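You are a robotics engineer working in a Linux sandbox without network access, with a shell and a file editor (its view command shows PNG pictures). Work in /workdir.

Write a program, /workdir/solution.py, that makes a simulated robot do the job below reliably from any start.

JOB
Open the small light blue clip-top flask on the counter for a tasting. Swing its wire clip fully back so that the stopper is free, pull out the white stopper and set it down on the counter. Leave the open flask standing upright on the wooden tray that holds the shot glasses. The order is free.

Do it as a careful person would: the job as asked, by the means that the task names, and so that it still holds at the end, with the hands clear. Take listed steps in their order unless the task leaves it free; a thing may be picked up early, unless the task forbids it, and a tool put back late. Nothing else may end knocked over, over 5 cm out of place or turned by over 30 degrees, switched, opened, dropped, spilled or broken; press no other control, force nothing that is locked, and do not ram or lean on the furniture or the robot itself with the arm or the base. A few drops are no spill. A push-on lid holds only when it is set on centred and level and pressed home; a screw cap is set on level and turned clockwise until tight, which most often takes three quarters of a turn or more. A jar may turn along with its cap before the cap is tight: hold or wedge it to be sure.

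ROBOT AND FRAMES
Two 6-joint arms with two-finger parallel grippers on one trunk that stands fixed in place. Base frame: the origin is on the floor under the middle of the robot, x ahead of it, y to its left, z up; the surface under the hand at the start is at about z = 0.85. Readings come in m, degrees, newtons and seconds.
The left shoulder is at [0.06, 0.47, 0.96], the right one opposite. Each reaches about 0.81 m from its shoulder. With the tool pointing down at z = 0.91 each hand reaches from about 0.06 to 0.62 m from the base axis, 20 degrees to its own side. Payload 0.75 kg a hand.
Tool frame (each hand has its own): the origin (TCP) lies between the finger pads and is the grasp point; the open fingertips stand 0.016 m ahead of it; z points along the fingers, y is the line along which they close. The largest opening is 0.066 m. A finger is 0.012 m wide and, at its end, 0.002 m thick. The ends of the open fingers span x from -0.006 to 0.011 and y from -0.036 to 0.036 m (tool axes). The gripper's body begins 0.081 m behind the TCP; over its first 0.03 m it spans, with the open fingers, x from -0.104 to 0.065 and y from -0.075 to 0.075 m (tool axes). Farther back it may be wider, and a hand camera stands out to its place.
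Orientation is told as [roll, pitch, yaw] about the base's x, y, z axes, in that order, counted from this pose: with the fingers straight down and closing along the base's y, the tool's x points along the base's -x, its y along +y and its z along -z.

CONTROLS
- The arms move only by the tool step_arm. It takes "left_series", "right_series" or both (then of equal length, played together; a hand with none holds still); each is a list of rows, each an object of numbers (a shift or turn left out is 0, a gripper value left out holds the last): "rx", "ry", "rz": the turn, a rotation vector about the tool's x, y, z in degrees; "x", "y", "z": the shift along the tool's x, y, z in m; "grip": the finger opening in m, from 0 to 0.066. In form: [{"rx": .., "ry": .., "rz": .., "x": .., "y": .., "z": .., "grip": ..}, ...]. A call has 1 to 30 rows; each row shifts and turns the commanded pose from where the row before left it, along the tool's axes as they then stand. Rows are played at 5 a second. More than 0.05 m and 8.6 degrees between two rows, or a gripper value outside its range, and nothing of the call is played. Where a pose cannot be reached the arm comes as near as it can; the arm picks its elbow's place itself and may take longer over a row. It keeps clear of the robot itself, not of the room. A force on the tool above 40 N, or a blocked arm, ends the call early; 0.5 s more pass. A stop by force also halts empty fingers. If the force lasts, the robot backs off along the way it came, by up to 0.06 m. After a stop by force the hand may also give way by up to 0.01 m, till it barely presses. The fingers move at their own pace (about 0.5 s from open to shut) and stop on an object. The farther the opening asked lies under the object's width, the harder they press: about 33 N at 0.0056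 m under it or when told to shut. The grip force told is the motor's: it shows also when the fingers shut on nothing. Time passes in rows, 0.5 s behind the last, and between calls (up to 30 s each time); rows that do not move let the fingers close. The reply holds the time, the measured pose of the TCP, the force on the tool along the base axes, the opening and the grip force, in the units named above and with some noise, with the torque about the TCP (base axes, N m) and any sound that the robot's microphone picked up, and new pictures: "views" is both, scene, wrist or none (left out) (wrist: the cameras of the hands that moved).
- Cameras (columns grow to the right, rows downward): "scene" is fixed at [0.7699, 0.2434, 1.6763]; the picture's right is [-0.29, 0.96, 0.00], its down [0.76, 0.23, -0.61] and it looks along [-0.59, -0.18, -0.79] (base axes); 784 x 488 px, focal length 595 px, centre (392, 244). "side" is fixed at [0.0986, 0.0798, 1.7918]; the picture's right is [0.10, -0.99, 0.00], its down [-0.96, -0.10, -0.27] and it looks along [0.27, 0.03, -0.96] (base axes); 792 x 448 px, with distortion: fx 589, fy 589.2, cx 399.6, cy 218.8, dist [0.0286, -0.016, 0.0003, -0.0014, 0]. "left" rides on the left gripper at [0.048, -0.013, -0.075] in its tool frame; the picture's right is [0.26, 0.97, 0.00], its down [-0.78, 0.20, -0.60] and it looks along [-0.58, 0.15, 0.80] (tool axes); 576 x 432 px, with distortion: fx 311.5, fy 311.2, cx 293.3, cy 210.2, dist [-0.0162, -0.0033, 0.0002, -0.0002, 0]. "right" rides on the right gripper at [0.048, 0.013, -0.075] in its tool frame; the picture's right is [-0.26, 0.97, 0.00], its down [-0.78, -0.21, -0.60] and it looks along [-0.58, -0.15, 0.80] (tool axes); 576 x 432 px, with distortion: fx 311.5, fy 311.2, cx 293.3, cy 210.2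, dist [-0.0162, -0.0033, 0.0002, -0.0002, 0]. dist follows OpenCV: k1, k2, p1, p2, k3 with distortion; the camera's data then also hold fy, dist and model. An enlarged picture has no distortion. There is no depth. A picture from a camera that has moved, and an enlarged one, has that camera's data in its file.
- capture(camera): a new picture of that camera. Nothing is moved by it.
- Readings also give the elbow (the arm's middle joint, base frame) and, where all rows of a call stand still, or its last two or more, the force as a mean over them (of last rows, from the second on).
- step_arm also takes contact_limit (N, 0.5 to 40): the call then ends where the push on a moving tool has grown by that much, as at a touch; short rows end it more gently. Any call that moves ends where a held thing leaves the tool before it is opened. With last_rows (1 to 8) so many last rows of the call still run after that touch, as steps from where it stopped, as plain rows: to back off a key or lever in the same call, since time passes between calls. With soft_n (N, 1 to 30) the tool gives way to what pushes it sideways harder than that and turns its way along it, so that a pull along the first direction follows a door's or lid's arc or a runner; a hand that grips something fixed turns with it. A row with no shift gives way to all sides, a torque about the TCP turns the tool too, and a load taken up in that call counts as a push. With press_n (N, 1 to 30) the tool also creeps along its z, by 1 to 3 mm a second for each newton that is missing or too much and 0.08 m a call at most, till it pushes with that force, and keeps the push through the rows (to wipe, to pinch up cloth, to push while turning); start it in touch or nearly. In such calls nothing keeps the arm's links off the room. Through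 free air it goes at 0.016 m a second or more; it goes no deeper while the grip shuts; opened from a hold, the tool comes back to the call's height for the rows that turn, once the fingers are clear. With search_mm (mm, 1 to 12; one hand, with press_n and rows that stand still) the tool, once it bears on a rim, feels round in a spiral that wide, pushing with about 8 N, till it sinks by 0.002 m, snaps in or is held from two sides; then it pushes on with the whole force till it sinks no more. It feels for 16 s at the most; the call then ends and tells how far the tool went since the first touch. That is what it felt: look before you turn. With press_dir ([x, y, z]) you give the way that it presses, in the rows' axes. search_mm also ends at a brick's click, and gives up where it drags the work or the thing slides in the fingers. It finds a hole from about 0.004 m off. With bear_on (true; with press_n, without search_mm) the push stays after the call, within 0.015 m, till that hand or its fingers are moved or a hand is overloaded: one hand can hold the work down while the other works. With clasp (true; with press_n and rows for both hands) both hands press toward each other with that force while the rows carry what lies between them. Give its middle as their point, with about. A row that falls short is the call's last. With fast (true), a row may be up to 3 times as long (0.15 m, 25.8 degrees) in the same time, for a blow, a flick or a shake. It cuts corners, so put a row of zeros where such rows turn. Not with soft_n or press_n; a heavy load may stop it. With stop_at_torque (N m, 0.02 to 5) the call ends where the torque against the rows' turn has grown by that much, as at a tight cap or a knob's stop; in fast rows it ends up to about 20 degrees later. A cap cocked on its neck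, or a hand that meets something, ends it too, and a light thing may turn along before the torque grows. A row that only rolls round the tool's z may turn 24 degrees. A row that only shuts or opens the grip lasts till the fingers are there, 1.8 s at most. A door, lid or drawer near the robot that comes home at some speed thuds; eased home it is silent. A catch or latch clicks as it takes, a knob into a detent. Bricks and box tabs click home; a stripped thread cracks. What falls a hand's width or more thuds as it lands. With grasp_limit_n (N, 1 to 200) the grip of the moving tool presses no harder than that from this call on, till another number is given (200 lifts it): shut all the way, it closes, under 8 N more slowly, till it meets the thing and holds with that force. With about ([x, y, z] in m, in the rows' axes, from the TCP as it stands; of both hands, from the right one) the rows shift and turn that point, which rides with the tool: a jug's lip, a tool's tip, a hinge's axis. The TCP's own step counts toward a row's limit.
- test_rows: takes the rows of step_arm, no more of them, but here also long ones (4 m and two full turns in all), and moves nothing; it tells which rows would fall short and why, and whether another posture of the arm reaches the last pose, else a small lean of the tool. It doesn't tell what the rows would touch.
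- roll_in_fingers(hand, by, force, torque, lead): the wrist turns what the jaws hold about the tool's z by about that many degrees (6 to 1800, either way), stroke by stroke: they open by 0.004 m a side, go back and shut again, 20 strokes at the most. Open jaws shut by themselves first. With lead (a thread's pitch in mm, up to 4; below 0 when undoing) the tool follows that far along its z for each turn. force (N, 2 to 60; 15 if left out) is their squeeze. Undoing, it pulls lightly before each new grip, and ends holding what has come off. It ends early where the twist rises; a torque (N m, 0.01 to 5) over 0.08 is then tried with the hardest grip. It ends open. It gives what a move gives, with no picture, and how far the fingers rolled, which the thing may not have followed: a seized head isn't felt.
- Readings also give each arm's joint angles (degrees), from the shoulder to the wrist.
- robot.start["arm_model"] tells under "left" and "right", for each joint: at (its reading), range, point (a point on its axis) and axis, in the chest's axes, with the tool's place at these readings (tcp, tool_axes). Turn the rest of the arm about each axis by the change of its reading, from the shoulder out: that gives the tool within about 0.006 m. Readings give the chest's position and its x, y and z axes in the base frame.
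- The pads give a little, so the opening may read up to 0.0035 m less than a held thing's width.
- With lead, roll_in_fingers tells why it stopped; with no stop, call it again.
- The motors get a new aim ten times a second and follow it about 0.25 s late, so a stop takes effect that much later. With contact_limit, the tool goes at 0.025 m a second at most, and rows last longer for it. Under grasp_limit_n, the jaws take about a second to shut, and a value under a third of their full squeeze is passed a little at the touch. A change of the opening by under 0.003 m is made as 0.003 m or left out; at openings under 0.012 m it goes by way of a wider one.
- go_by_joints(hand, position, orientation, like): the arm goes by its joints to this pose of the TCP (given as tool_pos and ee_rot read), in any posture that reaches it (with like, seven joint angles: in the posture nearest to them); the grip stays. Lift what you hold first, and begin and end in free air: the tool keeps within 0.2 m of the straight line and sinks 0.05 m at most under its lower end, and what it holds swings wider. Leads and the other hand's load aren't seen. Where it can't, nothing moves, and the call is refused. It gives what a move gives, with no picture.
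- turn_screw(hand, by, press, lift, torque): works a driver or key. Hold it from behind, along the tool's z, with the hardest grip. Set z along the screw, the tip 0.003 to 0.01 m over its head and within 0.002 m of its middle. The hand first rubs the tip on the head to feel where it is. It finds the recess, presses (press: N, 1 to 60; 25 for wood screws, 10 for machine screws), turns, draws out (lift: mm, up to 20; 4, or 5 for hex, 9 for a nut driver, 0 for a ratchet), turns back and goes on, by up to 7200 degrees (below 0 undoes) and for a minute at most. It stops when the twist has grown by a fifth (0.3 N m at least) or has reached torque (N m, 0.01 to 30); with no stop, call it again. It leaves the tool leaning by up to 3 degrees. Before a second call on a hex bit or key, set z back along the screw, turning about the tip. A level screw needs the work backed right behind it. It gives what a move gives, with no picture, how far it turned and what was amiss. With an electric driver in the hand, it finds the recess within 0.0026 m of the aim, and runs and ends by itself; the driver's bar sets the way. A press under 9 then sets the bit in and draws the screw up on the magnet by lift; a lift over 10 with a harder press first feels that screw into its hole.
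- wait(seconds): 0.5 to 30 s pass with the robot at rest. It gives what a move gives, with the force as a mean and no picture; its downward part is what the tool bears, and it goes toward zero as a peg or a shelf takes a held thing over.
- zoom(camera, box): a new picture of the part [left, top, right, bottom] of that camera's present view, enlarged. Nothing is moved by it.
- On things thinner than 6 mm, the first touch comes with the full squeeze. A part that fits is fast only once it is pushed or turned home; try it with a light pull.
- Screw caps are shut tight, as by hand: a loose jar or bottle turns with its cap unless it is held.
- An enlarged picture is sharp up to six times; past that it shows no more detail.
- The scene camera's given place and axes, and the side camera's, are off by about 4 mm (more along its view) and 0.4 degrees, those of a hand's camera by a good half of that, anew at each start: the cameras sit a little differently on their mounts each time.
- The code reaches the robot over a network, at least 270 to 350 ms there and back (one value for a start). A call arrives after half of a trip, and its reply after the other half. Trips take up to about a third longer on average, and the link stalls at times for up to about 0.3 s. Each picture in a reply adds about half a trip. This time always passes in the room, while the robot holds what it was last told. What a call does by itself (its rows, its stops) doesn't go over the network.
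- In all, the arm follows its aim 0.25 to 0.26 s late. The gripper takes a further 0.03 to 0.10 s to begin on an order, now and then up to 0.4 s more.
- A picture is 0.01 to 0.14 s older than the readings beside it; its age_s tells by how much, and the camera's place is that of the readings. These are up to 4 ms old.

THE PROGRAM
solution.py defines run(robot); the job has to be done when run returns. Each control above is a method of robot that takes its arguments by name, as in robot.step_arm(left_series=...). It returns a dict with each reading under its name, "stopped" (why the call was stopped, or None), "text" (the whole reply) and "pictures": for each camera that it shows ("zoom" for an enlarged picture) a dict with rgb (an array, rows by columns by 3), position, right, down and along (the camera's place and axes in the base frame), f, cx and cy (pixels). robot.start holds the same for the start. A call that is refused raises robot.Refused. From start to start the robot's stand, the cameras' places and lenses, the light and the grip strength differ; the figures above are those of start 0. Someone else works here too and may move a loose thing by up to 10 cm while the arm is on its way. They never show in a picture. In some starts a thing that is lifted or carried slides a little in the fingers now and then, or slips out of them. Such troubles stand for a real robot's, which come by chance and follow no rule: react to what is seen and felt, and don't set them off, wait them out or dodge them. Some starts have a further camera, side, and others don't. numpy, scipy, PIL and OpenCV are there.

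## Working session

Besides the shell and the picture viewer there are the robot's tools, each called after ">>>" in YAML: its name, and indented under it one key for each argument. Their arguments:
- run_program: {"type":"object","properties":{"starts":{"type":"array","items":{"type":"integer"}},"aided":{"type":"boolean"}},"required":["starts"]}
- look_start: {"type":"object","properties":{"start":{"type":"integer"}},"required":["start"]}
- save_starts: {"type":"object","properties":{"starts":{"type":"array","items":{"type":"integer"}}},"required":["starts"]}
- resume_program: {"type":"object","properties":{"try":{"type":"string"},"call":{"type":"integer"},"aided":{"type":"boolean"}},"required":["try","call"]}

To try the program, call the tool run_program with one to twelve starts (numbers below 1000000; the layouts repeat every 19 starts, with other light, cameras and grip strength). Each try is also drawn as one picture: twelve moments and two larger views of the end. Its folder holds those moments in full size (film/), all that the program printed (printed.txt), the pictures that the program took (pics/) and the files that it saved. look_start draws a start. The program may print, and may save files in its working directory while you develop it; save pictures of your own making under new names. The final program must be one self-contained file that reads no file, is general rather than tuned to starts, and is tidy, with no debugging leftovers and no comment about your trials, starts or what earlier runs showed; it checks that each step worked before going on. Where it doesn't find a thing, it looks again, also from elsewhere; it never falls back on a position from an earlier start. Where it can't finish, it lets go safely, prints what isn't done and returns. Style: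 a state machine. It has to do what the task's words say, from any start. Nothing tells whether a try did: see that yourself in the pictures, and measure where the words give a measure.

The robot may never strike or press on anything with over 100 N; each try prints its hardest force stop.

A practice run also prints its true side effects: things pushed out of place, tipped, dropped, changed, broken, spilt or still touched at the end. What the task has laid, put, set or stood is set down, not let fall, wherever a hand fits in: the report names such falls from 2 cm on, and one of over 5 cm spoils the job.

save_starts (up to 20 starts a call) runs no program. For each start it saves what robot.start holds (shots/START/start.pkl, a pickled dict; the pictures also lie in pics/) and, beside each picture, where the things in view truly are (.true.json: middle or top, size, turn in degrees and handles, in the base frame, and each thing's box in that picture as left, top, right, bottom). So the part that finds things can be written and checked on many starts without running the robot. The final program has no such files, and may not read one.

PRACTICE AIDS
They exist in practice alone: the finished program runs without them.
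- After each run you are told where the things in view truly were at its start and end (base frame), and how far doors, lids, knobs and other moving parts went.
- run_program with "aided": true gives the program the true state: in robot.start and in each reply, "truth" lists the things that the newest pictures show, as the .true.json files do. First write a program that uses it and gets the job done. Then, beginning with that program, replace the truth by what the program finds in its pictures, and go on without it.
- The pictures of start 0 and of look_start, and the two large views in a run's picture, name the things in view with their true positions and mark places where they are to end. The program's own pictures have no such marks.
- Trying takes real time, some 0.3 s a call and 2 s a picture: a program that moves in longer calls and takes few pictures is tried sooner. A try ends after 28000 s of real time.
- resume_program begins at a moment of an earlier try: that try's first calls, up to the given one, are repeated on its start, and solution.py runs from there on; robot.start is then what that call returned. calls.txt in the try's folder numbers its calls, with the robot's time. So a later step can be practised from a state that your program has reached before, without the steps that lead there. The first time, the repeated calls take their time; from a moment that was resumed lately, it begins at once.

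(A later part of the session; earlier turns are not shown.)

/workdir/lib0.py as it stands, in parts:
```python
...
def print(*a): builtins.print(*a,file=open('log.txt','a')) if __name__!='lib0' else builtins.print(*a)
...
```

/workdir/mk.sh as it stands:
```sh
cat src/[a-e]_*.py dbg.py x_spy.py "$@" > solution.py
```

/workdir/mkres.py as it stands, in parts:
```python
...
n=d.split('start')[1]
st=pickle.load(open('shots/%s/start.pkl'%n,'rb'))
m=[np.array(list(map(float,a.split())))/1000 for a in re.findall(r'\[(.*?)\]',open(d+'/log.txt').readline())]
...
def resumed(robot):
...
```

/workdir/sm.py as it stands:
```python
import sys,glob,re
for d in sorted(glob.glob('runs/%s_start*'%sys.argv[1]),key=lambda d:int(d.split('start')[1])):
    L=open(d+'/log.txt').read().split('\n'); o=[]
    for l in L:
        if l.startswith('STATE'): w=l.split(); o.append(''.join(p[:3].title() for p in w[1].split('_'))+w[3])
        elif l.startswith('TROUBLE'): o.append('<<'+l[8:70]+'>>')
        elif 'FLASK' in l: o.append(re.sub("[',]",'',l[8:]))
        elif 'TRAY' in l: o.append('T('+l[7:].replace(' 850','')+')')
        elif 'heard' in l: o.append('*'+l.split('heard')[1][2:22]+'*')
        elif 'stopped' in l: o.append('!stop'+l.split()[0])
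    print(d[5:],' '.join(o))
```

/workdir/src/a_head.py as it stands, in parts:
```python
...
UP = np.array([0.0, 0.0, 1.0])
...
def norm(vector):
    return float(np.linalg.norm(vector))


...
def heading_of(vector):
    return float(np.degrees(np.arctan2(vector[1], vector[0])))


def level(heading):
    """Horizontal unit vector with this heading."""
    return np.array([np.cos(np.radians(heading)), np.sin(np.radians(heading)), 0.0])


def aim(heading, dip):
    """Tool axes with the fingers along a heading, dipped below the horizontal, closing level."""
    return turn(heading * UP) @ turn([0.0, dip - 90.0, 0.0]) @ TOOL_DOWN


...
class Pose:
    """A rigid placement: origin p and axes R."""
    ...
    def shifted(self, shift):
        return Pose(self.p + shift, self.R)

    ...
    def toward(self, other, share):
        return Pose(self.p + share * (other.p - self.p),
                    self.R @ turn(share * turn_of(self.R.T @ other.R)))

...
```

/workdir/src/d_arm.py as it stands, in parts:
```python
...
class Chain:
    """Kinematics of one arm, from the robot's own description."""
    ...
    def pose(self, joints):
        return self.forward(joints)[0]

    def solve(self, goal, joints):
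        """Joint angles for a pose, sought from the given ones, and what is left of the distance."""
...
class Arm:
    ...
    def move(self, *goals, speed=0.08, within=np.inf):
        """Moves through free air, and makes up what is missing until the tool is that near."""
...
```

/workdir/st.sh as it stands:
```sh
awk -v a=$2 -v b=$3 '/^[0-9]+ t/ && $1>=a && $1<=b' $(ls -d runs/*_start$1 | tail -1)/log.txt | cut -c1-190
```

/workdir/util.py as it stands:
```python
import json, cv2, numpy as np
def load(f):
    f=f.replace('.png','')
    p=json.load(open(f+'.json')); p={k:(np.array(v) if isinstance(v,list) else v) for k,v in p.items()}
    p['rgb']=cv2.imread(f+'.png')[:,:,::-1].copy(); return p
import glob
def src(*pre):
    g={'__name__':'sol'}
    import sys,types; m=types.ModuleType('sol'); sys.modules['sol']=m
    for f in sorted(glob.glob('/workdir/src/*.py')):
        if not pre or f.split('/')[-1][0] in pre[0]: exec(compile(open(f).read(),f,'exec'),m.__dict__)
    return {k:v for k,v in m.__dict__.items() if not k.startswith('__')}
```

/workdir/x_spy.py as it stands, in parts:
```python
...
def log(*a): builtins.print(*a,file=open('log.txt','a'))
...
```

>>> run_program:
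  starts: [20,21,22,23,24,25,26,27]
  aided: true

```text
start 20: the program ran to its end; ended at 306 s after 191 calls; force stops 0; side effects: none; picture: runs/029_start20/film.png
truly, at the start (base frame, m): wire clip middle [0.49, -0.01, 0.988], turned to 0.0 degrees (shut 0.0, open 85.0); blue clip top flask middle [0.486, -0.01, 0.92], turned -90.0 degrees; wooden tray middle [0.53, 0.25, 0.881], turned -90.0 degrees; bottle stopper middle [0.49, -0.01, 0.991], turned -90.0 degrees; shot glass middle [0.49, 0.36, 0.889], turned -90.0 degrees; shot glass middle [0.59, 0.36, 0.889], turned -90.0 degrees
truly, at the end (base frame, m): wire clip middle [0.496, 0.207, 0.975], turned to 84.5 degrees (shut 0.0, open 85.0); blue clip top flask middle [0.512, 0.22, 0.929], turned -52.0 degrees; wooden tray middle [0.53, 0.25, 0.881], turned -90.0 degrees; shot glass middle [0.49, 0.36, 0.889], turned -90.0 degrees; bottle stopper middle [0.43, -0.196, 0.858], turned -84.0 degrees; shot glass middle [0.59, 0.36, 0.889], turned -90.0 degrees; certificate card middle [0.63, -0.31, 0.85], its own corners [[0.599, -0.243, 0.85], [0.586, -0.369, 0.85], [0.661, -0.377, 0.85], [0.674, -0.251, 0.85]], 100% lying open; certificate card middle [0.65, -0.45, 0.85], its own corners [[0.608, -0.389, 0.85], [0.617, -0.516, 0.85], [0.692, -0.511, 0.85], [0.683, -0.384, 0.85]], 100% lying open; ceramic tasting cup middle [0.63, -0.55, 0.879], turned -90.0 degrees
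truly, parts that move: wire clip turns from 0 (shut) to 85 (open) degrees: 0 at the start, 0 to 84.6 on the way, 84.5 at the end; top base unit drawer slides from 0 (shut) to 475 (open) mm: 0 at the start, 0 to 0 on the way, 0 at the end

start 21: the program ran to its end; ended at 224 s after 149 calls; force stops 0; side effects: none; picture: runs/029_start21/film.png
truly, at the start (base frame, m): wire clip middle [0.44, -0.06, 0.988], turned to 0.0 degrees (shut 0.0, open 85.0); blue clip top flask middle [0.436, -0.06, 0.92], turned -90.0 degrees; wooden tray middle [0.48, 0.2, 0.881], turned -90.0 degrees; bottle stopper middle [0.44, -0.06, 0.991], turned -90.0 degrees; kitchen scale tare button middle [0.554, -0.805, 0.869], slid to -0.0 (shut 0.0, open 0.002); shot glass middle [0.44, 0.31, 0.889], turned -90.0 degrees; ceramic tasting cup middle [0.58, -0.6, 0.879], turned -90.0 degrees; kitchen scale middle [0.64, -0.75, 0.859], turned -90.0 degrees; shot glass middle [0.54, 0.31, 0.889], turned -90.0 degrees; funnel middle [0.58, -0.96, 0.912], turned -60.0 degrees; certificate card middle [0.6, -0.5, 0.85], its own corners [[0.558, -0.439, 0.85], [0.566, -0.566, 0.85], [0.642, -0.561, 0.85], [0.633, -0.434, 0.85]], 100% lying open
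truly, at the end (base frame, m): wire clip middle [0.456, 0.155, 0.975], turned to 85.0 degrees (shut 0.0, open 85.0); blue clip top flask middle [0.472, 0.168, 0.929], turned -53.0 degrees; wooden tray middle [0.48, 0.2, 0.881], turned -90.0 degrees; shot glass middle [0.44, 0.31, 0.889], turned -90.0 degrees; bottle stopper middle [0.472, -0.185, 0.858], turned -78.0 degrees; shot glass middle [0.54, 0.31, 0.889], turned -90.0 degrees; certificate card middle [0.58, -0.36, 0.85], its own corners [[0.549, -0.293, 0.85], [0.535, -0.419, 0.85], [0.611, -0.427, 0.85], [0.624, -0.301, 0.85]], 100% lying open; certificate card middle [0.6, -0.5, 0.85], its own corners [[0.558, -0.439, 0.85], [0.566, -0.566, 0.85], [0.642, -0.561, 0.85], [0.633, -0.434, 0.85]], 100% lying open; box lid middle [0.77, -0.34, 0.947], turned -95.0 degrees; ceramic tasting cup middle [0.58, -0.6, 0.879], turned -90.0 degrees; gift box middle [0.77, -0.34, 0.898], turned -95.0 degrees
truly, parts that move: wire clip turns from 0 (shut) to 85 (open) degrees: 0 at the start, 0 to 85 on the way, 85 at the end; kitchen scale tare button slides from 0 (shut) to 2 (open) mm: -0 at the start, -0 to -0 on the way, -0 at the end

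start 22: the program ran to its end; ended at 388 s after 248 calls; force stops 0; side effects: none; picture: runs/029_start22/film.png
truly, at the start (base frame, m): wire clip middle [0.39, -0.06, 0.988], turned to 0.0 degrees (shut 0.0, open 85.0); blue clip top flask middle [0.386, -0.06, 0.92], turned -90.0 degrees; wooden tray middle [0.43, 0.2, 0.881], turned -90.0 degrees; bottle stopper middle [0.39, -0.06, 0.991], turned -90.0 degrees; shot glass middle [0.39, 0.31, 0.889], turned -90.0 degrees; shot glass middle [0.49, 0.31, 0.889], turned -90.0 degrees
truly, at the end (base frame, m): wire clip middle [0.412, 0.139, 0.975], turned to 85.0 degrees (shut 0.0, open 85.0); blue clip top flask middle [0.43, 0.149, 0.929], turned -62.0 degrees; wooden tray middle [0.43, 0.2, 0.881], turned -90.0 degrees; shot glass middle [0.39, 0.31, 0.889], turned -90.0 degrees; shot glass middle [0.49, 0.31, 0.889], turned -90.0 degrees; bottle stopper middle [0.425, -0.206, 0.858], turned -83.0 degrees; certificate card middle [0.53, -0.36, 0.85], its own corners [[0.499, -0.293, 0.85], [0.486, -0.419, 0.85], [0.561, -0.427, 0.85], [0.574, -0.301, 0.85]], 100% lying open; box lid middle [0.72, -0.34, 0.947], turned -95.0 degrees; certificate card middle [0.55, -0.5, 0.85], its own corners [[0.508, -0.439, 0.85], [0.517, -0.566, 0.85], [0.592, -0.561, 0.85], [0.583, -0.434, 0.85]], 100% lying open; gift box middle [0.72, -0.34, 0.898], turned -95.0 degrees; ceramic tasting cup middle [0.53, -0.6, 0.879], turned -90.0 degrees
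truly, parts that move: wire clip turns from 0 (shut) to 85 (open) degrees: 0 at the start, 0 to 85 on the way, 85 at the end

start 23: the program ran to its end; ended at 255 s after 160 calls; force stops 0; side effects: none; picture: runs/029_start23/film.png
truly, at the start (base frame, m): wire clip middle [0.49, -0.01, 0.988], turned to 0.0 degrees (shut 0.0, open 85.0); blue clip top flask middle [0.486, -0.01, 0.92], turned -90.0 degrees; wooden tray middle [0.53, 0.25, 0.881], turned -90.0 degrees; bottle stopper middle [0.49, -0.01, 0.991], turned -90.0 degrees; kitchen scale tare button middle [0.604, -0.755, 0.869], slid to -0.0 (shut 0.0, open 0.002); ceramic tasting cup middle [0.63, -0.55, 0.879], turned -90.0 degrees; shot glass middle [0.49, 0.36, 0.889], turned -90.0 degrees; funnel middle [0.63, -0.91, 0.912], turned -60.0 degrees; kitchen scale middle [0.69, -0.7, 0.859], turned -90.0 degrees
truly, at the end (base frame, m): wire clip middle [0.499, 0.202, 0.975], turned to 85.0 degrees (shut 0.0, open 85.0); blue clip top flask middle [0.516, 0.213, 0.929], turned -57.0 degrees; wooden tray middle [0.53, 0.25, 0.881], turned -90.0 degrees; shot glass middle [0.49, 0.36, 0.889], turned -90.0 degrees; bottle stopper middle [0.408, -0.178, 0.858], turned -83.0 degrees; shot glass middle [0.59, 0.36, 0.889], turned -90.0 degrees; certificate card middle [0.63, -0.31, 0.85], its own corners [[0.599, -0.243, 0.85], [0.586, -0.369, 0.85], [0.661, -0.377, 0.85], [0.674, -0.251, 0.85]], 100% lying open; certificate card middle [0.65, -0.45, 0.85], its own corners [[0.608, -0.389, 0.85], [0.617, -0.516, 0.85], [0.692, -0.511, 0.85], [0.683, -0.384, 0.85]], 100% lying open; ceramic tasting cup middle [0.63, -0.55, 0.879], turned -90.0 degrees
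truly, parts that move: wire clip turns from 0 (shut) to 85 (open) degrees: 0 at the start, 0 to 85 on the way, 85 at the end; kitchen scale tare button slides from 0 (shut) to 2 (open) mm: -0 at the start, -0 to -0 on the way, -0 at the end

start 24: the program ran to its end; ended at 278 s after 176 calls; force stops 0; side effects: none; picture: runs/029_start24/film.png
truly, at the start (base frame, m): wire clip middle [0.44, -0.06, 0.988], turned to 0.0 degrees (shut 0.0, open 85.0); blue clip top flask middle [0.436, -0.06, 0.92], turned -90.0 degrees; wooden tray middle [0.48, 0.2, 0.881], turned -90.0 degrees; bottle stopper middle [0.44, -0.06, 0.991], turned -90.0 degrees; shot glass middle [0.44, 0.31, 0.889], turned -90.0 degrees; shot glass middle [0.54, 0.31, 0.889], turned -90.0 degrees; certificate card middle [0.58, -0.36, 0.85], its own corners [[0.549, -0.293, 0.85], [0.536, -0.419, 0.85], [0.611, -0.427, 0.85], [0.624, -0.301, 0.85]], 100% lying open
truly, at the end (base frame, m): wire clip middle [0.468, 0.179, 0.976], turned to 82.1 degrees (shut 0.0, open 85.0); blue clip top flask middle [0.484, 0.191, 0.929], turned -53.0 degrees; wooden tray middle [0.48, 0.2, 0.881], turned -90.0 degrees; shot glass middle [0.44, 0.31, 0.889], turned -90.0 degrees; shot glass middle [0.54, 0.31, 0.889], turned -90.0 degrees; bottle stopper middle [0.45, -0.194, 0.858], turned -80.0 degrees; certificate card middle [0.58, -0.36, 0.85], its own corners [[0.549, -0.293, 0.85], [0.536, -0.419, 0.85], [0.611, -0.427, 0.85], [0.624, -0.301, 0.85]], 100% lying open; top base unit drawer middle [0.479, -0.405, 0.735], slid to 0.0 (shut 0.0, open 0.475); certificate card middle [0.6, -0.5, 0.85], its own corners [[0.558, -0.439, 0.85], [0.567, -0.566, 0.85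], [0.642, -0.561, 0.85], [0.633, -0.434, 0.85]], 100% lying open; box lid middle [0.77, -0.34, 0.947], turned -95.0 degrees; ceramic tasting cup middle [0.58, -0.6, 0.879], turned -90.0 degrees; gift box middle [0.77, -0.34, 0.898], turned -95.0 degrees
truly, parts that move: wire clip turns from 0 (shut) to 85 (open) degrees: 0 at the start, 0 to 85 on the way, 82.1 at the end; top base unit drawer slides from 0 (shut) to 475 (open) mm: 0 at the start, 0 to 0 on the way, 0 at the end; second base unit drawer slides from 0 (shut) to 475 (open) mm: 0 at the start, 0 to 0 on the way, 0 at the end

start 25: the program ran to its end; ended at 411 s after 296 calls; force stops 0; side effects: flask blue tipped; spilled 7 ml or g; flask blue was dropped, not set down; something was spilt; blue clip top flask was let fall 5 cm into its place; picture: runs/029_start25/film.png
truly, at the start (base frame, m): wire clip middle [0.39, -0.06, 0.988], turned to 0.0 degrees (shut 0.0, open 85.0); blue clip top flask middle [0.386, -0.06, 0.92], turned -90.0 degrees; wooden tray middle [0.43, 0.2, 0.881], turned -90.0 degrees; bottle stopper middle [0.39, -0.06, 0.991], turned -90.0 degrees; shot glass middle [0.39, 0.31, 0.889], turned -90.0 degrees; shot glass middle [0.49, 0.31, 0.889], turned -90.0 degrees; certificate card middle [0.53, -0.36, 0.85], its own corners [[0.499, -0.293, 0.85], [0.486, -0.419, 0.85], [0.561, -0.427, 0.85], [0.574, -0.301, 0.85]], 100% lying open
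truly, at the end (base frame, m): wire clip middle [0.459, -0.171, 0.885], turned to 61.5 degrees (shut 0.0, open 85.0); blue clip top flask middle [0.438, -0.12, 0.867], turned -159.0 degrees; wooden tray middle [0.43, 0.2, 0.881], turned -90.0 degrees; shot glass middle [0.39, 0.31, 0.889], turned -90.0 degrees; bottle stopper middle [0.393, -0.192, 0.858], turned -72.0 degrees; shot glass middle [0.49, 0.31, 0.889], turned -90.0 degrees; certificate card middle [0.53, -0.36, 0.85], its own corners [[0.499, -0.293, 0.85], [0.486, -0.419, 0.85], [0.561, -0.427, 0.85], [0.574, -0.301, 0.85]], 100% lying open
truly, parts that move: wire clip turns from 0 (shut) to 85 (open) degrees: 0 at the start, 0 to 85 on the way, 61.5 at the end; top base unit drawer slides from 0 (shut) to 475 (open) mm: 0 at the start, 0 to 0 on the way, 0 at the end; second base unit drawer slides from 0 (shut) to 475 (open) mm: 0 at the start, 0 to 0 on the way, 0 at the end
Not finished (the left arm does not reach [0.3  0.02 1.15]): the flask is not standing on the tray

start 26: the program ran to its end; ended at 246 s after 159 calls; force stops 0; side effects: none; picture: runs/029_start26/film.png
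truly, at the start (base frame, m): wire clip middle [0.49, -0.01, 0.988], turned to 0.0 degrees (shut 0.0, open 85.0); blue clip top flask middle [0.486, -0.01, 0.92], turned -90.0 degrees; wooden tray middle [0.53, 0.25, 0.881], turned -90.0 degrees; bottle stopper middle [0.49, -0.01, 0.991], turned -90.0 degrees; shot glass middle [0.49, 0.36, 0.889], turned -90.0 degrees; shot glass middle [0.59, 0.36, 0.889], turned -90.0 degrees
truly, at the end (base frame, m): wire clip middle [0.499, 0.188, 0.975], turned to 85.0 degrees (shut 0.0, open 85.0); blue clip top flask middle [0.517, 0.199, 0.929], turned -58.0 degrees; wooden tray middle [0.53, 0.25, 0.881], turned -90.0 degrees; shot glass middle [0.49, 0.36, 0.889], turned -90.0 degrees; bottle stopper middle [0.42, -0.182, 0.858], turned -85.0 degrees; shot glass middle [0.59, 0.36, 0.889], turned -90.0 degrees; certificate card middle [0.63, -0.31, 0.85], its own corners [[0.599, -0.243, 0.85], [0.585, -0.369, 0.85], [0.661, -0.377, 0.85], [0.674, -0.251, 0.85]], 100% lying open; top base unit drawer middle [0.529, -0.355, 0.735], slid to 0.0 (shut 0.0, open 0.475); certificate card middle [0.65, -0.45, 0.85], its own corners [[0.608, -0.389, 0.85], [0.616, -0.516, 0.85], [0.692, -0.511, 0.85], [0.683, -0.384, 0.85]], 100% lying open; ceramic tasting cup middle [0.63, -0.55, 0.879], turned -90.0 degrees
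truly, parts that move: wire clip turns from 0 (shut) to 85 (open) degrees: 0 at the start, 0 to 85 on the way, 85 at the end; top base unit drawer slides from 0 (shut) to 475 (open) mm: 0 at the start, 0 to 0 on the way, 0 at the end; second base unit drawer slides from 0 (shut) to 475 (open) mm: 0 at the start, 0 to 0 on the way, 0 at the end; third base unit drawer slides from 0 (shut) to 475 (open) mm: 0 at the start, 0 to 0 on the way, 0 at the end

start 27: the program ran to its end; ended at 224 s after 139 calls; force stops 0; side effects: none; picture: runs/029_start27/film.png
truly, at the start (base frame, m): wire clip middle [0.44, -0.06, 0.988], turned to 0.0 degrees (shut 0.0, open 85.0); blue clip top flask middle [0.436, -0.06, 0.92], turned -90.0 degrees; wooden tray middle [0.48, 0.2, 0.881], turned -90.0 degrees; bottle stopper middle [0.44, -0.06, 0.991], turned -90.0 degrees; shot glass middle [0.44, 0.31, 0.889], turned -90.0 degrees; shot glass middle [0.54, 0.31, 0.889], turned -90.0 degrees
truly, at the end (base frame, m): wire clip middle [0.45, 0.158, 0.975], turned to 85.0 degrees (shut 0.0, open 85.0); blue clip top flask middle [0.468, 0.166, 0.929], turned -68.0 degrees; wooden tray middle [0.48, 0.2, 0.881], turned -90.0 degrees; shot glass middle [0.44, 0.31, 0.889], turned -90.0 degrees; shot glass middle [0.54, 0.31, 0.889], turned -90.0 degrees; bottle stopper middle [0.454, -0.201, 0.858], turned -87.0 degrees; certificate card middle [0.58, -0.36, 0.85], its own corners [[0.549, -0.293, 0.85], [0.535, -0.419, 0.85], [0.611, -0.427, 0.85], [0.624, -0.301, 0.85]], 100% lying open; top base unit drawer middle [0.479, -0.405, 0.735], slid to 0.0 (shut 0.0, open 0.475); certificate card middle [0.6, -0.5, 0.85], its own corners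 [[0.558, -0.439, 0.85], [0.566, -0.566, 0.85], [0.642, -0.561, 0.85], [0.633, -0.434, 0.85]], 100% lying open; box lid middle [0.77, -0.34, 0.947], turned -95.0 degrees; ceramic tasting cup middle [0.58, -0.6, 0.879], turned -90.0 degrees; gift box middle [0.77, -0.34, 0.898], turned -95.0 degrees
truly, parts that move: wire clip turns from 0 (shut) to 85 (open) degrees: 0 at the start, 0 to 85 on the way, 85 at the end; top base unit drawer slides from 0 (shut) to 475 (open) mm: 0 at the start, 0 to 0 on the way, 0 at the end; second base unit drawer slides from 0 (shut) to 475 (open) mm: 0 at the start, 0 to 0 on the way, 0 at the end
```

```bash
cd /workdir; python3 sm.py 029; a=$(grep -m1 "STATE carry" runs/029_start25/log.txt | awk '{print $4}'); sh st.sh 25 $((a-3)) $((a+22))
```

```text
029_start20 Sur0 (486 -10 850 178 38 77 36) T(534 256 0 0.40) App6 HolNec14 Pre24 (410 -45 850 -174 31 50 20) RelCat47 HolBod82 SwiCli98 HolBod109 SwiCli124 PulSto136 *pop* LaySto150 Car165 T(534 256 0 0.36) Ins187
029_start21 Sur0 (449 -58 850 180 60 66 39) T(492 202 0 0.36) App6 HolNec14 Pre25 (449 -59 850 -178 49 63 44) RelCat32 HolBod66 SwiCli85 PulSto99 *pop* LaySto113 Car124 T(492 200 0 0.34) Ins145
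029_start22 Sur0 (388 -58 850 180 61 52 41) T(434 200 0 0.40) App6 HolNec14 Pre23 None RelCat30 RelCat61 <<release_catch the right camera does not find the flask where i>> Rec67 Sur80 (390 -58 850 -176 60 63 46) T(434 200 0 0.35) App86 HolNec94 Pre104 None RelCat111 HolBod137 SwiCli156 HolBod167 SwiCli182 PulSto193 *pop* LaySto207 Car221 T(434 202 0 0.31) Ins244
029_start23 Sur0 (489 -5 850 -180 34 74 34) T(538 252 0 0.45) App6 HolNec14 Pre25 (408 -43 850 -178 16 81 33) RelCat50 HolBod80 SwiCli96 PulSto108 *pop* LaySto122 Car132 T(536 252 0 0.38) Ins156
029_start24 Sur0 (437 -61 850 -180 40 80 49) T(482 202 0 0.32) App6 HolNec14 Pre22 (439 -55 850 -179 7 57 25) RelCat29 HolBod61 SwiCli79 HolBod91 SwiCli106 PulSto122 *pop* LaySto138 Car150 T(482 204 0 0.30) Ins172
029_start25 Sur0 (393 -61 850 180 25 75 43) T(434 198 0 0.32) App6 HolNec14 Pre24 (388 -66 850 -169 40 48 26) RelCat31 HolBod62 SwiCli77 PulSto91 *pop* LaySto105 Car116 !stop118 <<carry stopped in row 6 (left hand): the held thing left the to>> Rec118 Sur126 None T(434 198 0 0.34) None None <<survey the left arm does not reach [0.3  0.02 1.15]>> Rec142 Sur149 None T(434 200 0 0.37) None None <<survey the left arm does not reach [0.3  0.02 1.15]>> Rec165 Sur172 None T(434 200 0 0.37) None None <<survey the left arm does not reach [0.3  0.02 1.15]>> Rec188 Sur195 None T(434 200 0 0.37) None None <<survey the left arm does not reach [0.3  0.02 1.15]>> Rec211 Sur218 None T(434 200 0 0.37) None (418 -71 850 -25 46 0 0) App234 <<approach the left arm does not reach [ 0.46 -0.    1.07]>> Rec235 Sur242 None T(434 200 0 0.37) None (418 -72 850 -24 45 0 0) App258 <<approach the left arm does not reach [ 0.46 -0.    1.07]>> Rec259 Sur266 None T(434 200 0 0.37) None None <<survey the left arm does not reach [0.3  0.02 1.15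]>> Rec282 Rec289
029_start26 Sur0 (492 -13 850 180 46 82 53) T(534 242 0 0.38) App6 HolNec14 Pre22 None RelCat46 HolBod76 SwiCli91 PulSto102 *pop* LaySto118 Car131 T(534 244 0 0.34) Ins155
029_start27 Sur0 (433 -61 850 -180 46 77 50) T(480 202 0 0.37) App6 HolNec14 Pre24 None RelCat31 HolBod58 SwiCli74 PulSto86 *pop* LaySto103 Car114 T(480 202 0 0.32) Ins135
113 t176 R5 [395 -197 874] F[-0 -1 1] w17.9 g22.1 | f[386 -53 920] y-85 t1 c85.0 s[393 -192 858] 
114 t178 R2 [395 -197 874] F[-1 -1 -1] w25.9 g0.1 | f[386 -53 920] y-85 t1 c85.0 s[393 -192 858] 
115 t179 R2 [395 -197 873] F[0 -1 -2] w39.7 g0.1 | f[386 -53 920] y-85 t1 c85.0 s[393 -192 858] 
116 t181 R5 [395 -197 933] F[-0 1 -10] w39.7 g0.1 | f[386 -53 920] y-85 t1 c85.0 s[393 -192 858] 
117 t185 R16 [390 -271 1092] F[16 4 3] w39.7 g0.0 | f[386 -53 920] y-85 t1 c85.0 s[393 -192 858] 
118 t187 L9 [389 -45 999] F[2 -2 -1] w0.0 g20.7 | f[435 -121 867] y-159 t90 c61.5 s[393 -192 858] stopped in row 6 (left hand): the held thing left the tool; the commanded pose is now the me
119 t189 L5 [388 -45 1000] F[2 -2 -8] w0.0 g20.6 R5 [390 -270 1090] F[-13 -3 -5] w39.7 g0.1 | f[438 -120 867] y-159 t90 c61.5 s[393 -192 858] 
120 t190 R2 [392 -270 1090] F[-10 -3 -3] w39.7 g0.1 | f[438 -120 867] y-159 t90 c61.5 s[393 -192 858] 
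121 t192 R2 [392 -270 1089] F[-13 -2 -6] w47.7 g0.1 | f[438 -120 867] y-159 t90 c61.5 s[393 -192 858] 
122 t193 R2 [393 -270 1090] F[-8 -2 -2] w65.9 g0.1 | f[438 -120 867] y-159 t90 c61.5 s[393 -192 858] 
123 t194 L2 [389 -46 1005] F[10 -12 -5] w0.0 g20.8 | f[438 -120 867] y-159 t90 c61.5 s[393 -192 858] 
124 t196 L2 [388 -46 1005] F[9 -8 -6] w8.0 g0.1 | f[438 -120 867] y-159 t90 c61.5 s[393 -192 858] 
125 t198 L2 [388 -45 1004] F[5 -5 -8] w65.9 g0.0 | f[438 -120 867] y-159 t90 c61.5 s[393 -192 858] 
126 t201 L11 [372 19 1125] F[-1 -0 -9] w65.9 g0.0 | f[438 -120 867] y-159 t90 c61.5 s[393 -192 858] 
133 t214 R20 [300 -248 1148] F[-10 -11 -12] w65.9 g0.1 | f[438 -120 867] y-159 t90 c61.5 s[393 -192 858] 
138 t222 L20 [298 197 1147] F[-10 12 -13] w65.9 g0.1 | f[438 -120 867] y-159 t90 c61.5 s[393 -192 858] 
```

View /workdir/runs/029_start25/film.png

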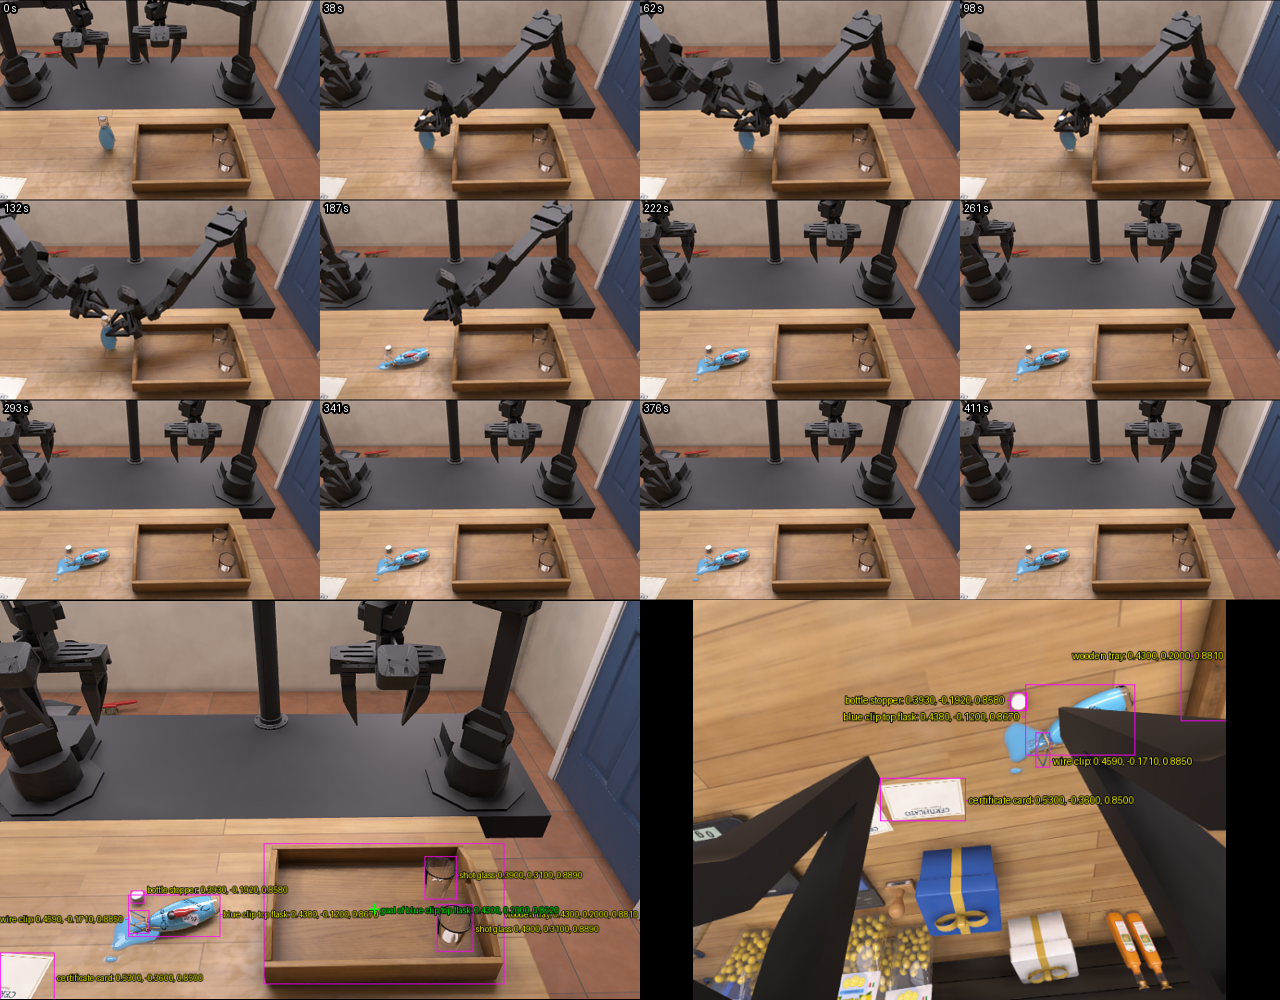

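```bash
cd /workdir && awk '/STATE hold_body/{f=1} /STATE lay_stopper/{exit} f' runs/029_start25/log.txt | cut -c1-175; ls runs/029_start25/pics | sed -n '20,60p' | tr '\n' ' '
```

```text
STATE hold_body call 62
63 t98 L6 [395 -78 966] F[7 -7 -2] w13.8 g23.7 | f[388 -57 921] y-89 t4 c17.2 s[393 -62 992] 
64 t100 L2 [394 -79 967] F[1 -2 -0] w21.8 g0.1 | f[387 -54 920] y-89 t0 c16.8 s[390 -54 991] 
65 t102 L2 [394 -79 966] F[1 -2 2] w65.6 g0.2 | f[387 -54 920] y-89 t0 c16.8 s[390 -54 991] 
  look 67 l d [-1.8 7.8 -0.7] r [-1.1 -0.1 8.4] m 73 23 47 clip 17 tool [-2.4 24.7 115.8] h92
68 t105 L5 [386 -38 944] F[12 -15 -6] w65.6 g0.1 | f[387 -54 920] y-89 t0 c16.8 s[390 -54 991] 
  look 70 l d [1.6 0.1 0.6] r [0.3 -0.1 -0.8] m 75 45 38 clip 17 tool [3.7 -17.5 94.4] h99
71 t108 L2 [389 -46 945] F[-10 14 3] w65.6 g0.1 | f[387 -54 920] y-89 t0 c16.8 s[390 -54 991] 
  look 73 l d [0.3 -0.5 0.0] r [-0.1 -0.0 -0.0] m 76 40 36 clip 17 tool [1.7 -9.8 94.9] h99
74 t114 L2 [389 -47 944] F[-7 8 3] w26.9 g8.1 | f[387 -54 920] y-89 t0 c16.8 s[390 -54 991] 
75 t115 L2 [389 -47 944] F[-6 8 3] w26.2 g24.5 | f[387 -54 920] y-87 t0 c16.8 s[390 -54 991] 
76 t116 L2 [390 -47 944] F[2 -2 5] w26.2 g24.6 | f[387 -54 920] y-87 t0 c16.8 s[391 -54 991] 
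77 t117 L2 [390 -47 944] F[-1 -1 6] w26.2 g24.5 | f[387 -54 920] y-87 t0 c16.8 s[391 -54 991] 
STATE swing_clip call 77
78 t119 R2 [390 -118 1039] F[15 9 1] w40.0 g0.1 | f[387 -54 920] y-87 t0 c16.8 s[390 -54 991] 
79 t120 R3 [398 -104 1033] F[-13 -8 -4] w40.0 g0.0 | f[387 -54 920] y-87 t0 c16.8 s[390 -54 991] 
  look 81 r d [-1.6 11.8 -1.2] r [-3.5 -2.7 0.3] m 65 74 42 clip 17 tool [-4.2 49.4 177.7] h-88
82 t125 R4 [372 -84 1029] F[17 9 1] w40.0 g0.2 | f[387 -54 920] y-87 t0 c16.8 s[390 -54 991] 
83 t126 R2 [371 -84 1026] F[17 11 2] w40.0 g0.0 | f[387 -54 920] y-87 t0 c16.8 s[390 -54 991] 
84 t132 R27 [341 -66 986] F[2 1 6] w40.0 g0.1 | f[387 -54 920] y-87 t0 c75.3 s[390 -54 991] 
85 t133 R2 [341 -66 984] F[2 0 6] w40.0 g0.1 | f[387 -54 920] y-87 t0 c79.1 s[390 -54 991] 
86 t134 R2 [340 -65 981] F[2 0 6] w40.0 g0.1 | f[387 -54 920] y-87 t0 c84.4 s[390 -54 991] 
87 t136 R2 [341 -65 980] F[1 1 8] w40.0 g0.1 | f[387 -54 920] y-87 t0 c85.0 s[390 -54 991] 
88 t137 R2 [341 -64 979] F[3 2 10] w39.7 g0.1 | f[387 -54 920] y-87 t0 c85.0 s[390 -54 991] 
89 t139 R7 [393 -90 1032] F[-15 -10 -5] w40.0 g0.0 | f[387 -55 920] y-87 t1 c85.0 s[390 -55 992] 
  look 91 r d [-1.3 -1.5 -0.7] r [1.0 -0.7 0.8] m 60 79 56 clip 84 tool [-1.3 32.8 178.9] h-90
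STATE pull_stopper call 91
92 t144 R3 [390 -74 1018] F[4 0 7] w40.0 g0.1 | f[387 -55 920] y-87 t1 c85.0 s[390 -55 992] 
  look 94 r d [0.4 0.7 -0.5] r [0.7 -0.1 -0.3] m 49 71 56 clip 84 tool [1.3 17.5 165.6] h-89
95 t147 R3 [390 -62 1006] F[-12 -10 -1] w40.0 g0.1 | f[387 -55 920] y-87 t0 c85.0 s[390 -55 992] 
  look 97 r d [0.1 -0.1 -0.1] r [0.2 0.1 -0.1] m 50 60 58 clip 84 tool [0.7 5.3 153.3] h-89
98 t151 R2 [391 -61 1006] F[-1 -4 2] w18.6 g7.7 | f[386 -55 920] y-86 t1 c85.0 s[389 -55 992] 
99 t153 R2 [391 -61 1006] F[-6 -5 -1] w18.2 g23.3 | f[386 -55 920] y-86 t1 c85.0 s[389 -55 992] 
100 t154 L5 [389 -47 944] F[2 -2 2] w25.9 g24.2 R5 [391 -60 1006] F[-3 -4 -9] w18.2 g23.4 | f[386 -54 920] y-86 t1 c85.0 s[389 -54 992] 
101 t156 L2 [389 -47 944] F[6 -6 5] w25.9 g24.0 R2 [391 -60 1006] F[-5 -3 -11] w18.2 g23.2 | f[386 -54 920] y-86 t1 c85.0 s[389 -54 992] 
102 t157 L2 [389 -47 944] F[5 -4 7] w25.9 g23.7 R2 [391 -60 1006] F[-3 -2 -13] w18.2 g23.5 | f[386 -54 920] y-86 t1 c85.0 s[389 -54 992] 
103 t158 L2 [389 -47 944] F[7 -7 10] w25.9 g24.0 R2 [391 -60 1006] F[-8 -5 -17] w18.2 g23.4 | f[386 -54 920] y-86 t1 c85.0 s[389 -54 992] 
104 t159 L2 [390 -46 944] F[7 -6 10] w25.9 g23.9 R2 [393 -56 1020] F[1 0 -9] w17.9 g22.5 | f[387 -54 920] y-85 t0 c85.0 s[392 -50 1006]  heard: pop
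105 t162 L8 [389 -46 944] F[-2 2 -4] w25.9 g24.4 R8 [393 -56 1021] F[-7 -5 -4] w17.9 g22.9 | f[386 -54 920] y-85 t1 c85.0 s[392 -49 1007] 
012_zoom.png 013_left.json 013_left.png 015_left.json 015_left.png 016_zoom.json 016_zoom.png 019_left.json 019_left.png 020_zoom.json 020_zoom.png 023_left.json 023_left.png 024_zoom.json 024_zoom.png 030_scene.json 030_scene.png 031_side.json 031_side.png 032_zoom.json 032_zoom.png 036_right.json 036_right.png 037_zoom.json 037_zoom.png 039_right.json 039_right.png 040_zoom.json 040_zoom.png 043_right.json 043_right.png 044_zoom.json 044_zoom.png 067_left.json 067_left.png 068_zoom.json 068_zoom.png 074_right.json 074_right.png 075_zoom.json 075_zoom.png 
```

```bash
cd /workdir && sed -i "s#st=pickle.load(open('shots/%s/start.pkl'%n,'rb'))#st=pickle.load(open('shots/%s/start.pkl'%(n if os.path.exists('shots/'+n) else 0),'rb'))#" mkres.py && cat > xa.py <<'E'
def run(robot):
    j=resumed(robot); j.stopper_out=True
    h=j.holder
    try:
        for k in range(10):
            h.move(h.pose.shifted(0.009*UP))
    except Trouble as e: log(e)
E
python3 mkres.py runs/029_start25 73 97 xa.py
cat > t30.py <<'E'
from util import *; globals().update(src())
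import pickle
st=pickle.load(open('shots/0/start.pkl','rb'))
np.set_printoptions(suppress=True,precision=3,linewidth=200)
c=Chain(st,'right'); print(c.points-c.shoulder, c.limits, np.linalg.norm(np.diff(np.vstack([c.points,c.tool.p]),axis=0),axis=1))
for p in ((.44,-.06),(.49,-.01),(.354,.086),(.404,.086),(.454,.136)):
    for dip,hd in ((45,90),(45,None),(30,None),(15,None),(0,None),(15,75),(15,90)):
        P=np.array([*p,1.005]); h=hd or heading_of(P-c.shoulder)
        j=c.rest
        start=c.tool; goal=Pose(P-0.007*level(h),aim(h,dip))
        for s in np.linspace(0,1,12): j,m=c.solve(start.toward(goal,s),j)
        print(p,dip,round(h),j.round(),round(m,4))
E
python3 t30.py
```

```text
[[ 0.     0.    -0.048]
 [ 0.     0.     0.   ]
 [ 0.     0.     0.   ]
 [ 0.06   0.102  0.282]
 [ 0.158  0.271  0.325]
 [ 0.208  0.355  0.347]
 [ 0.206  0.354  0.242]] [[-175. -104.    0.    2. -175. -105. -175.]
 [ 175.   70.    0.  178.  175.  126.  175.]] [0.048 0.    0.306 0.2   0.1   0.105 0.095]
(0.44, -0.06) 45 90 [ 35.  22.   0.  81.  44.  57. -74.] 0.0
(0.44, -0.06) 45 47 [47. 13.  0. 95.  0. 27. -0.] 0.0
(0.44, -0.06) 30 47 [ 47.  10.   0. 107.   0.   2.  -0.] 0.0
(0.44, -0.06) 15 47 [  47.   12.    0.  116. -175.   23.  175.] 0.0095
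(0.44, -0.06) 0 47 [  47.   18.    0.  120. -175.   47.  175.] 0.0189
(0.44, -0.06) 15 75 [  33.   18.    0.  107.  107.   42. -126.] 0.0
(0.44, -0.06) 15 90 [  29.   24.    0.   97.   91.   58. -117.] 0.0
(0.49, -0.01) 45 90 [ 36.  38.   0.  55.  40.  63. -65.] 0.0
(0.49, -0.01) 45 47 [47. 26.  0. 74.  0. 34. -0.] 0.0
(0.49, -0.01) 30 47 [47. 23.  0. 89.  0.  9. -0.] 0.0
(0.49, -0.01) 15 47 [  47.   23.    0.   98. -175.   16.  175.] 0.0068
(0.49, -0.01) 0 47 [  47.   28.    0.  102. -175.   40.  175.] 0.0162
(0.49, -0.01) 15 75 [  35.   29.    0.   89.  100.   39. -115.] 0.0
(0.49, -0.01) 15 90 [  31.   36.    0.   76.   86.   56. -106.] 0.0
(0.354, 0.086) 45 90 [ 54.  31.   0.  67.  34.  48. -51.] 0.0
(0.354, 0.086) 45 62 [62. 26.  0. 75.  0. 34. -0.] 0.0
(0.354, 0.086) 30 62 [62. 22.  0. 89.  0.  9. -0.] 0.0
(0.354, 0.086) 15 62 [  62.   23.    0.   98. -175.   16.  175.] 0.0068
(0.354, 0.086) 0 62 [  62.   28.    0.  102. -175.   40.  175.] 0.0162
(0.354, 0.086) 15 75 [  56.   24.    0.   96.  128.   23. -135.] 0.0
(0.354, 0.086) 15 90 [  50.   28.    0.   89.  100.   39. -115.] 0.0
(0.404, 0.086) 45 90 [ 50.  39.   0.  54.  34.  56. -51.] 0.0
(0.404, 0.086) 45 58 [58. 32.  0. 66.  0. 38. -0.] 0.0
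(0.404, 0.086) 30 58 [58. 27.  0. 82.  0. 12. -0.] 0.0
(0.404, 0.086) 15 58 [  58.   27.    0.   91. -175.   13.  175.] 0.0056
(0.404, 0.086) 0 58 [  58.   31.    0.   96. -175.   37.  175.] 0.0151
(0.404, 0.086) 15 75 [  51.   29.    0.   88.  113.   25. -122.] 0.0
(0.404, 0.086) 15 90 [  46.   34.    0.   79.   93.   42. -108.] 0.0
(0.454, 0.136) 45 90 [ 49.  64.   0.   6.  27.  74. -39.] 0.0274
(0.454, 0.136) 45 57 [57. 56.  0. 21.  0. 58. -0.] 0.0
(0.454, 0.136) 30 57 [57. 42.  0. 55.  0. 23. -0.] 0.0
(0.454, 0.136) 15 57 [57. 40.  0. 69. -0. -3.  0.] 0.0
(0.454, 0.136) 0 57 [  57.   43.    0.   74. -175.   26.  175.] 0.0111
(0.454, 0.136) 15 75 [ 50.  43.   0.  63.  89.  24. -96.] 0.0
(0.454, 0.136) 15 90 [ 46.  51.   0.  49.  78.  44. -88.] 0.0
```

>>> resume_program:
  try: "029_start25"
  call: 117
  aided: true

```text
start 25: the program ran to its end; ended at 200 s after 12 calls; force stops 0; side effects: flask blue is still touched; picture: runs/030_start25/film.png
truly, at the start (base frame, m): wire clip middle [0.39, -0.06, 0.988], turned to 0.0 degrees (shut 0.0, open 85.0); blue clip top flask middle [0.386, -0.06, 0.92], turned -90.0 degrees; wooden tray middle [0.43, 0.2, 0.881], turned -90.0 degrees; bottle stopper middle [0.39, -0.06, 0.991], turned -90.0 degrees; shot glass middle [0.39, 0.31, 0.889], turned -90.0 degrees; shot glass middle [0.49, 0.31, 0.889], turned -90.0 degrees; certificate card middle [0.53, -0.36, 0.85], its own corners [[0.499, -0.293, 0.85], [0.486, -0.419, 0.85], [0.561, -0.427, 0.85], [0.574, -0.301, 0.85]], 100% lying open
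truly, at the end (base frame, m): wire clip middle [0.37, -0.063, 1.026], turned to 78.2 degrees (shut 0.0, open 85.0); blue clip top flask middle [0.386, -0.054, 0.976], turned -73.0 degrees; wooden tray middle [0.43, 0.2, 0.881], turned -90.0 degrees; bottle stopper middle [0.393, -0.192, 0.858], turned -72.0 degrees; certificate card middle [0.53, -0.36, 0.85], its own corners [[0.499, -0.293, 0.85], [0.486, -0.419, 0.85], [0.561, -0.427, 0.85], [0.574, -0.301, 0.85]], 100% lying open; box lid middle [0.72, -0.34, 0.947], turned -95.0 degrees; certificate card middle [0.55, -0.5, 0.85], its own corners [[0.508, -0.439, 0.85], [0.517, -0.566, 0.85], [0.592, -0.561, 0.85], [0.583, -0.434, 0.85]], 100% lying open; shot glass middle [0.39, 0.31, 0.889], turned -90.0 degrees; top base unit drawer middle [0.429, -0.405, 0.735], slid to 0.0 (shut 0.0, open 0.475); shot glass middle [0.49, 0.31, 0.889], turned -90.0 degrees; gift box middle [0.72, -0.34, 0.898], turned -95.0 degrees; ceramic tasting cup middle [0.53, -0.6, 0.879], turned -90.0 degrees
truly, parts that move: wire clip turns from 0 (shut) to 85 (open) degrees: 0 at the start, 0 to 85 on the way, 78.2 at the end; top base unit drawer slides from 0 (shut) to 475 (open) mm: 0 at the start, 0 to 0 on the way, 0 at the end; second base unit drawer slides from 0 (shut) to 475 (open) mm: 0 at the start, 0 to 0 on the way, 0 at the end
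```

```bash
cd /workdir && cut -c1-250 runs/030_start25/log.txt | tail -22
```

```text
3 t188 L2 [389 -45 946] F[1 0 -10] w25.9 g24.0 | f[387 -52 922] y-85 t0 c85.0 s[393 -192 858] 
4 t189 L2 [389 -45 950] F[-0 0 -11] w25.9 g23.3 | f[387 -53 927] y-85 t0 c85.0 s[393 -192 858] 
5 t191 L2 [390 -46 961] F[-2 1 -9] w23.4 g26.2 | f[386 -56 922] y-73 t6 c78.2 s[393 -192 858] 
6 t192 L2 [389 -45 967] F[-1 -0 -11] w23.4 g26.3 | f[386 -55 928] y-73 t6 c78.2 s[393 -192 858] 
7 t194 L2 [389 -45 974] F[-1 -1 -10] w23.4 g25.2 | f[386 -55 935] y-73 t6 c78.2 s[393 -192 858] 
8 t195 L2 [389 -44 982] F[-2 -1 -9] w23.4 g26.5 | f[386 -55 942] y-73 t6 c78.2 s[393 -192 858] 
9 t196 L2 [388 -44 989] F[-1 -2 -10] w23.4 g26.3 | f[385 -54 950] y-73 t6 c78.2 s[393 -192 858] 
10 t197 L2 [388 -44 999] F[1 -2 -10] w23.4 g26.4 | f[385 -54 959] y-73 t6 c78.2 s[393 -192 858] 
11 t198 L2 [388 -43 1008] F[-0 1 -10] w23.4 g26.0 | f[385 -53 969] y-73 t6 c78.2 s[393 -192 858] 
12 t200 L2 [388 -44 1016] F[0 0 -10] w23.4 g25.5 | f[386 -54 976] y-73 t6 c78.2 s[393 -192 858] 
```

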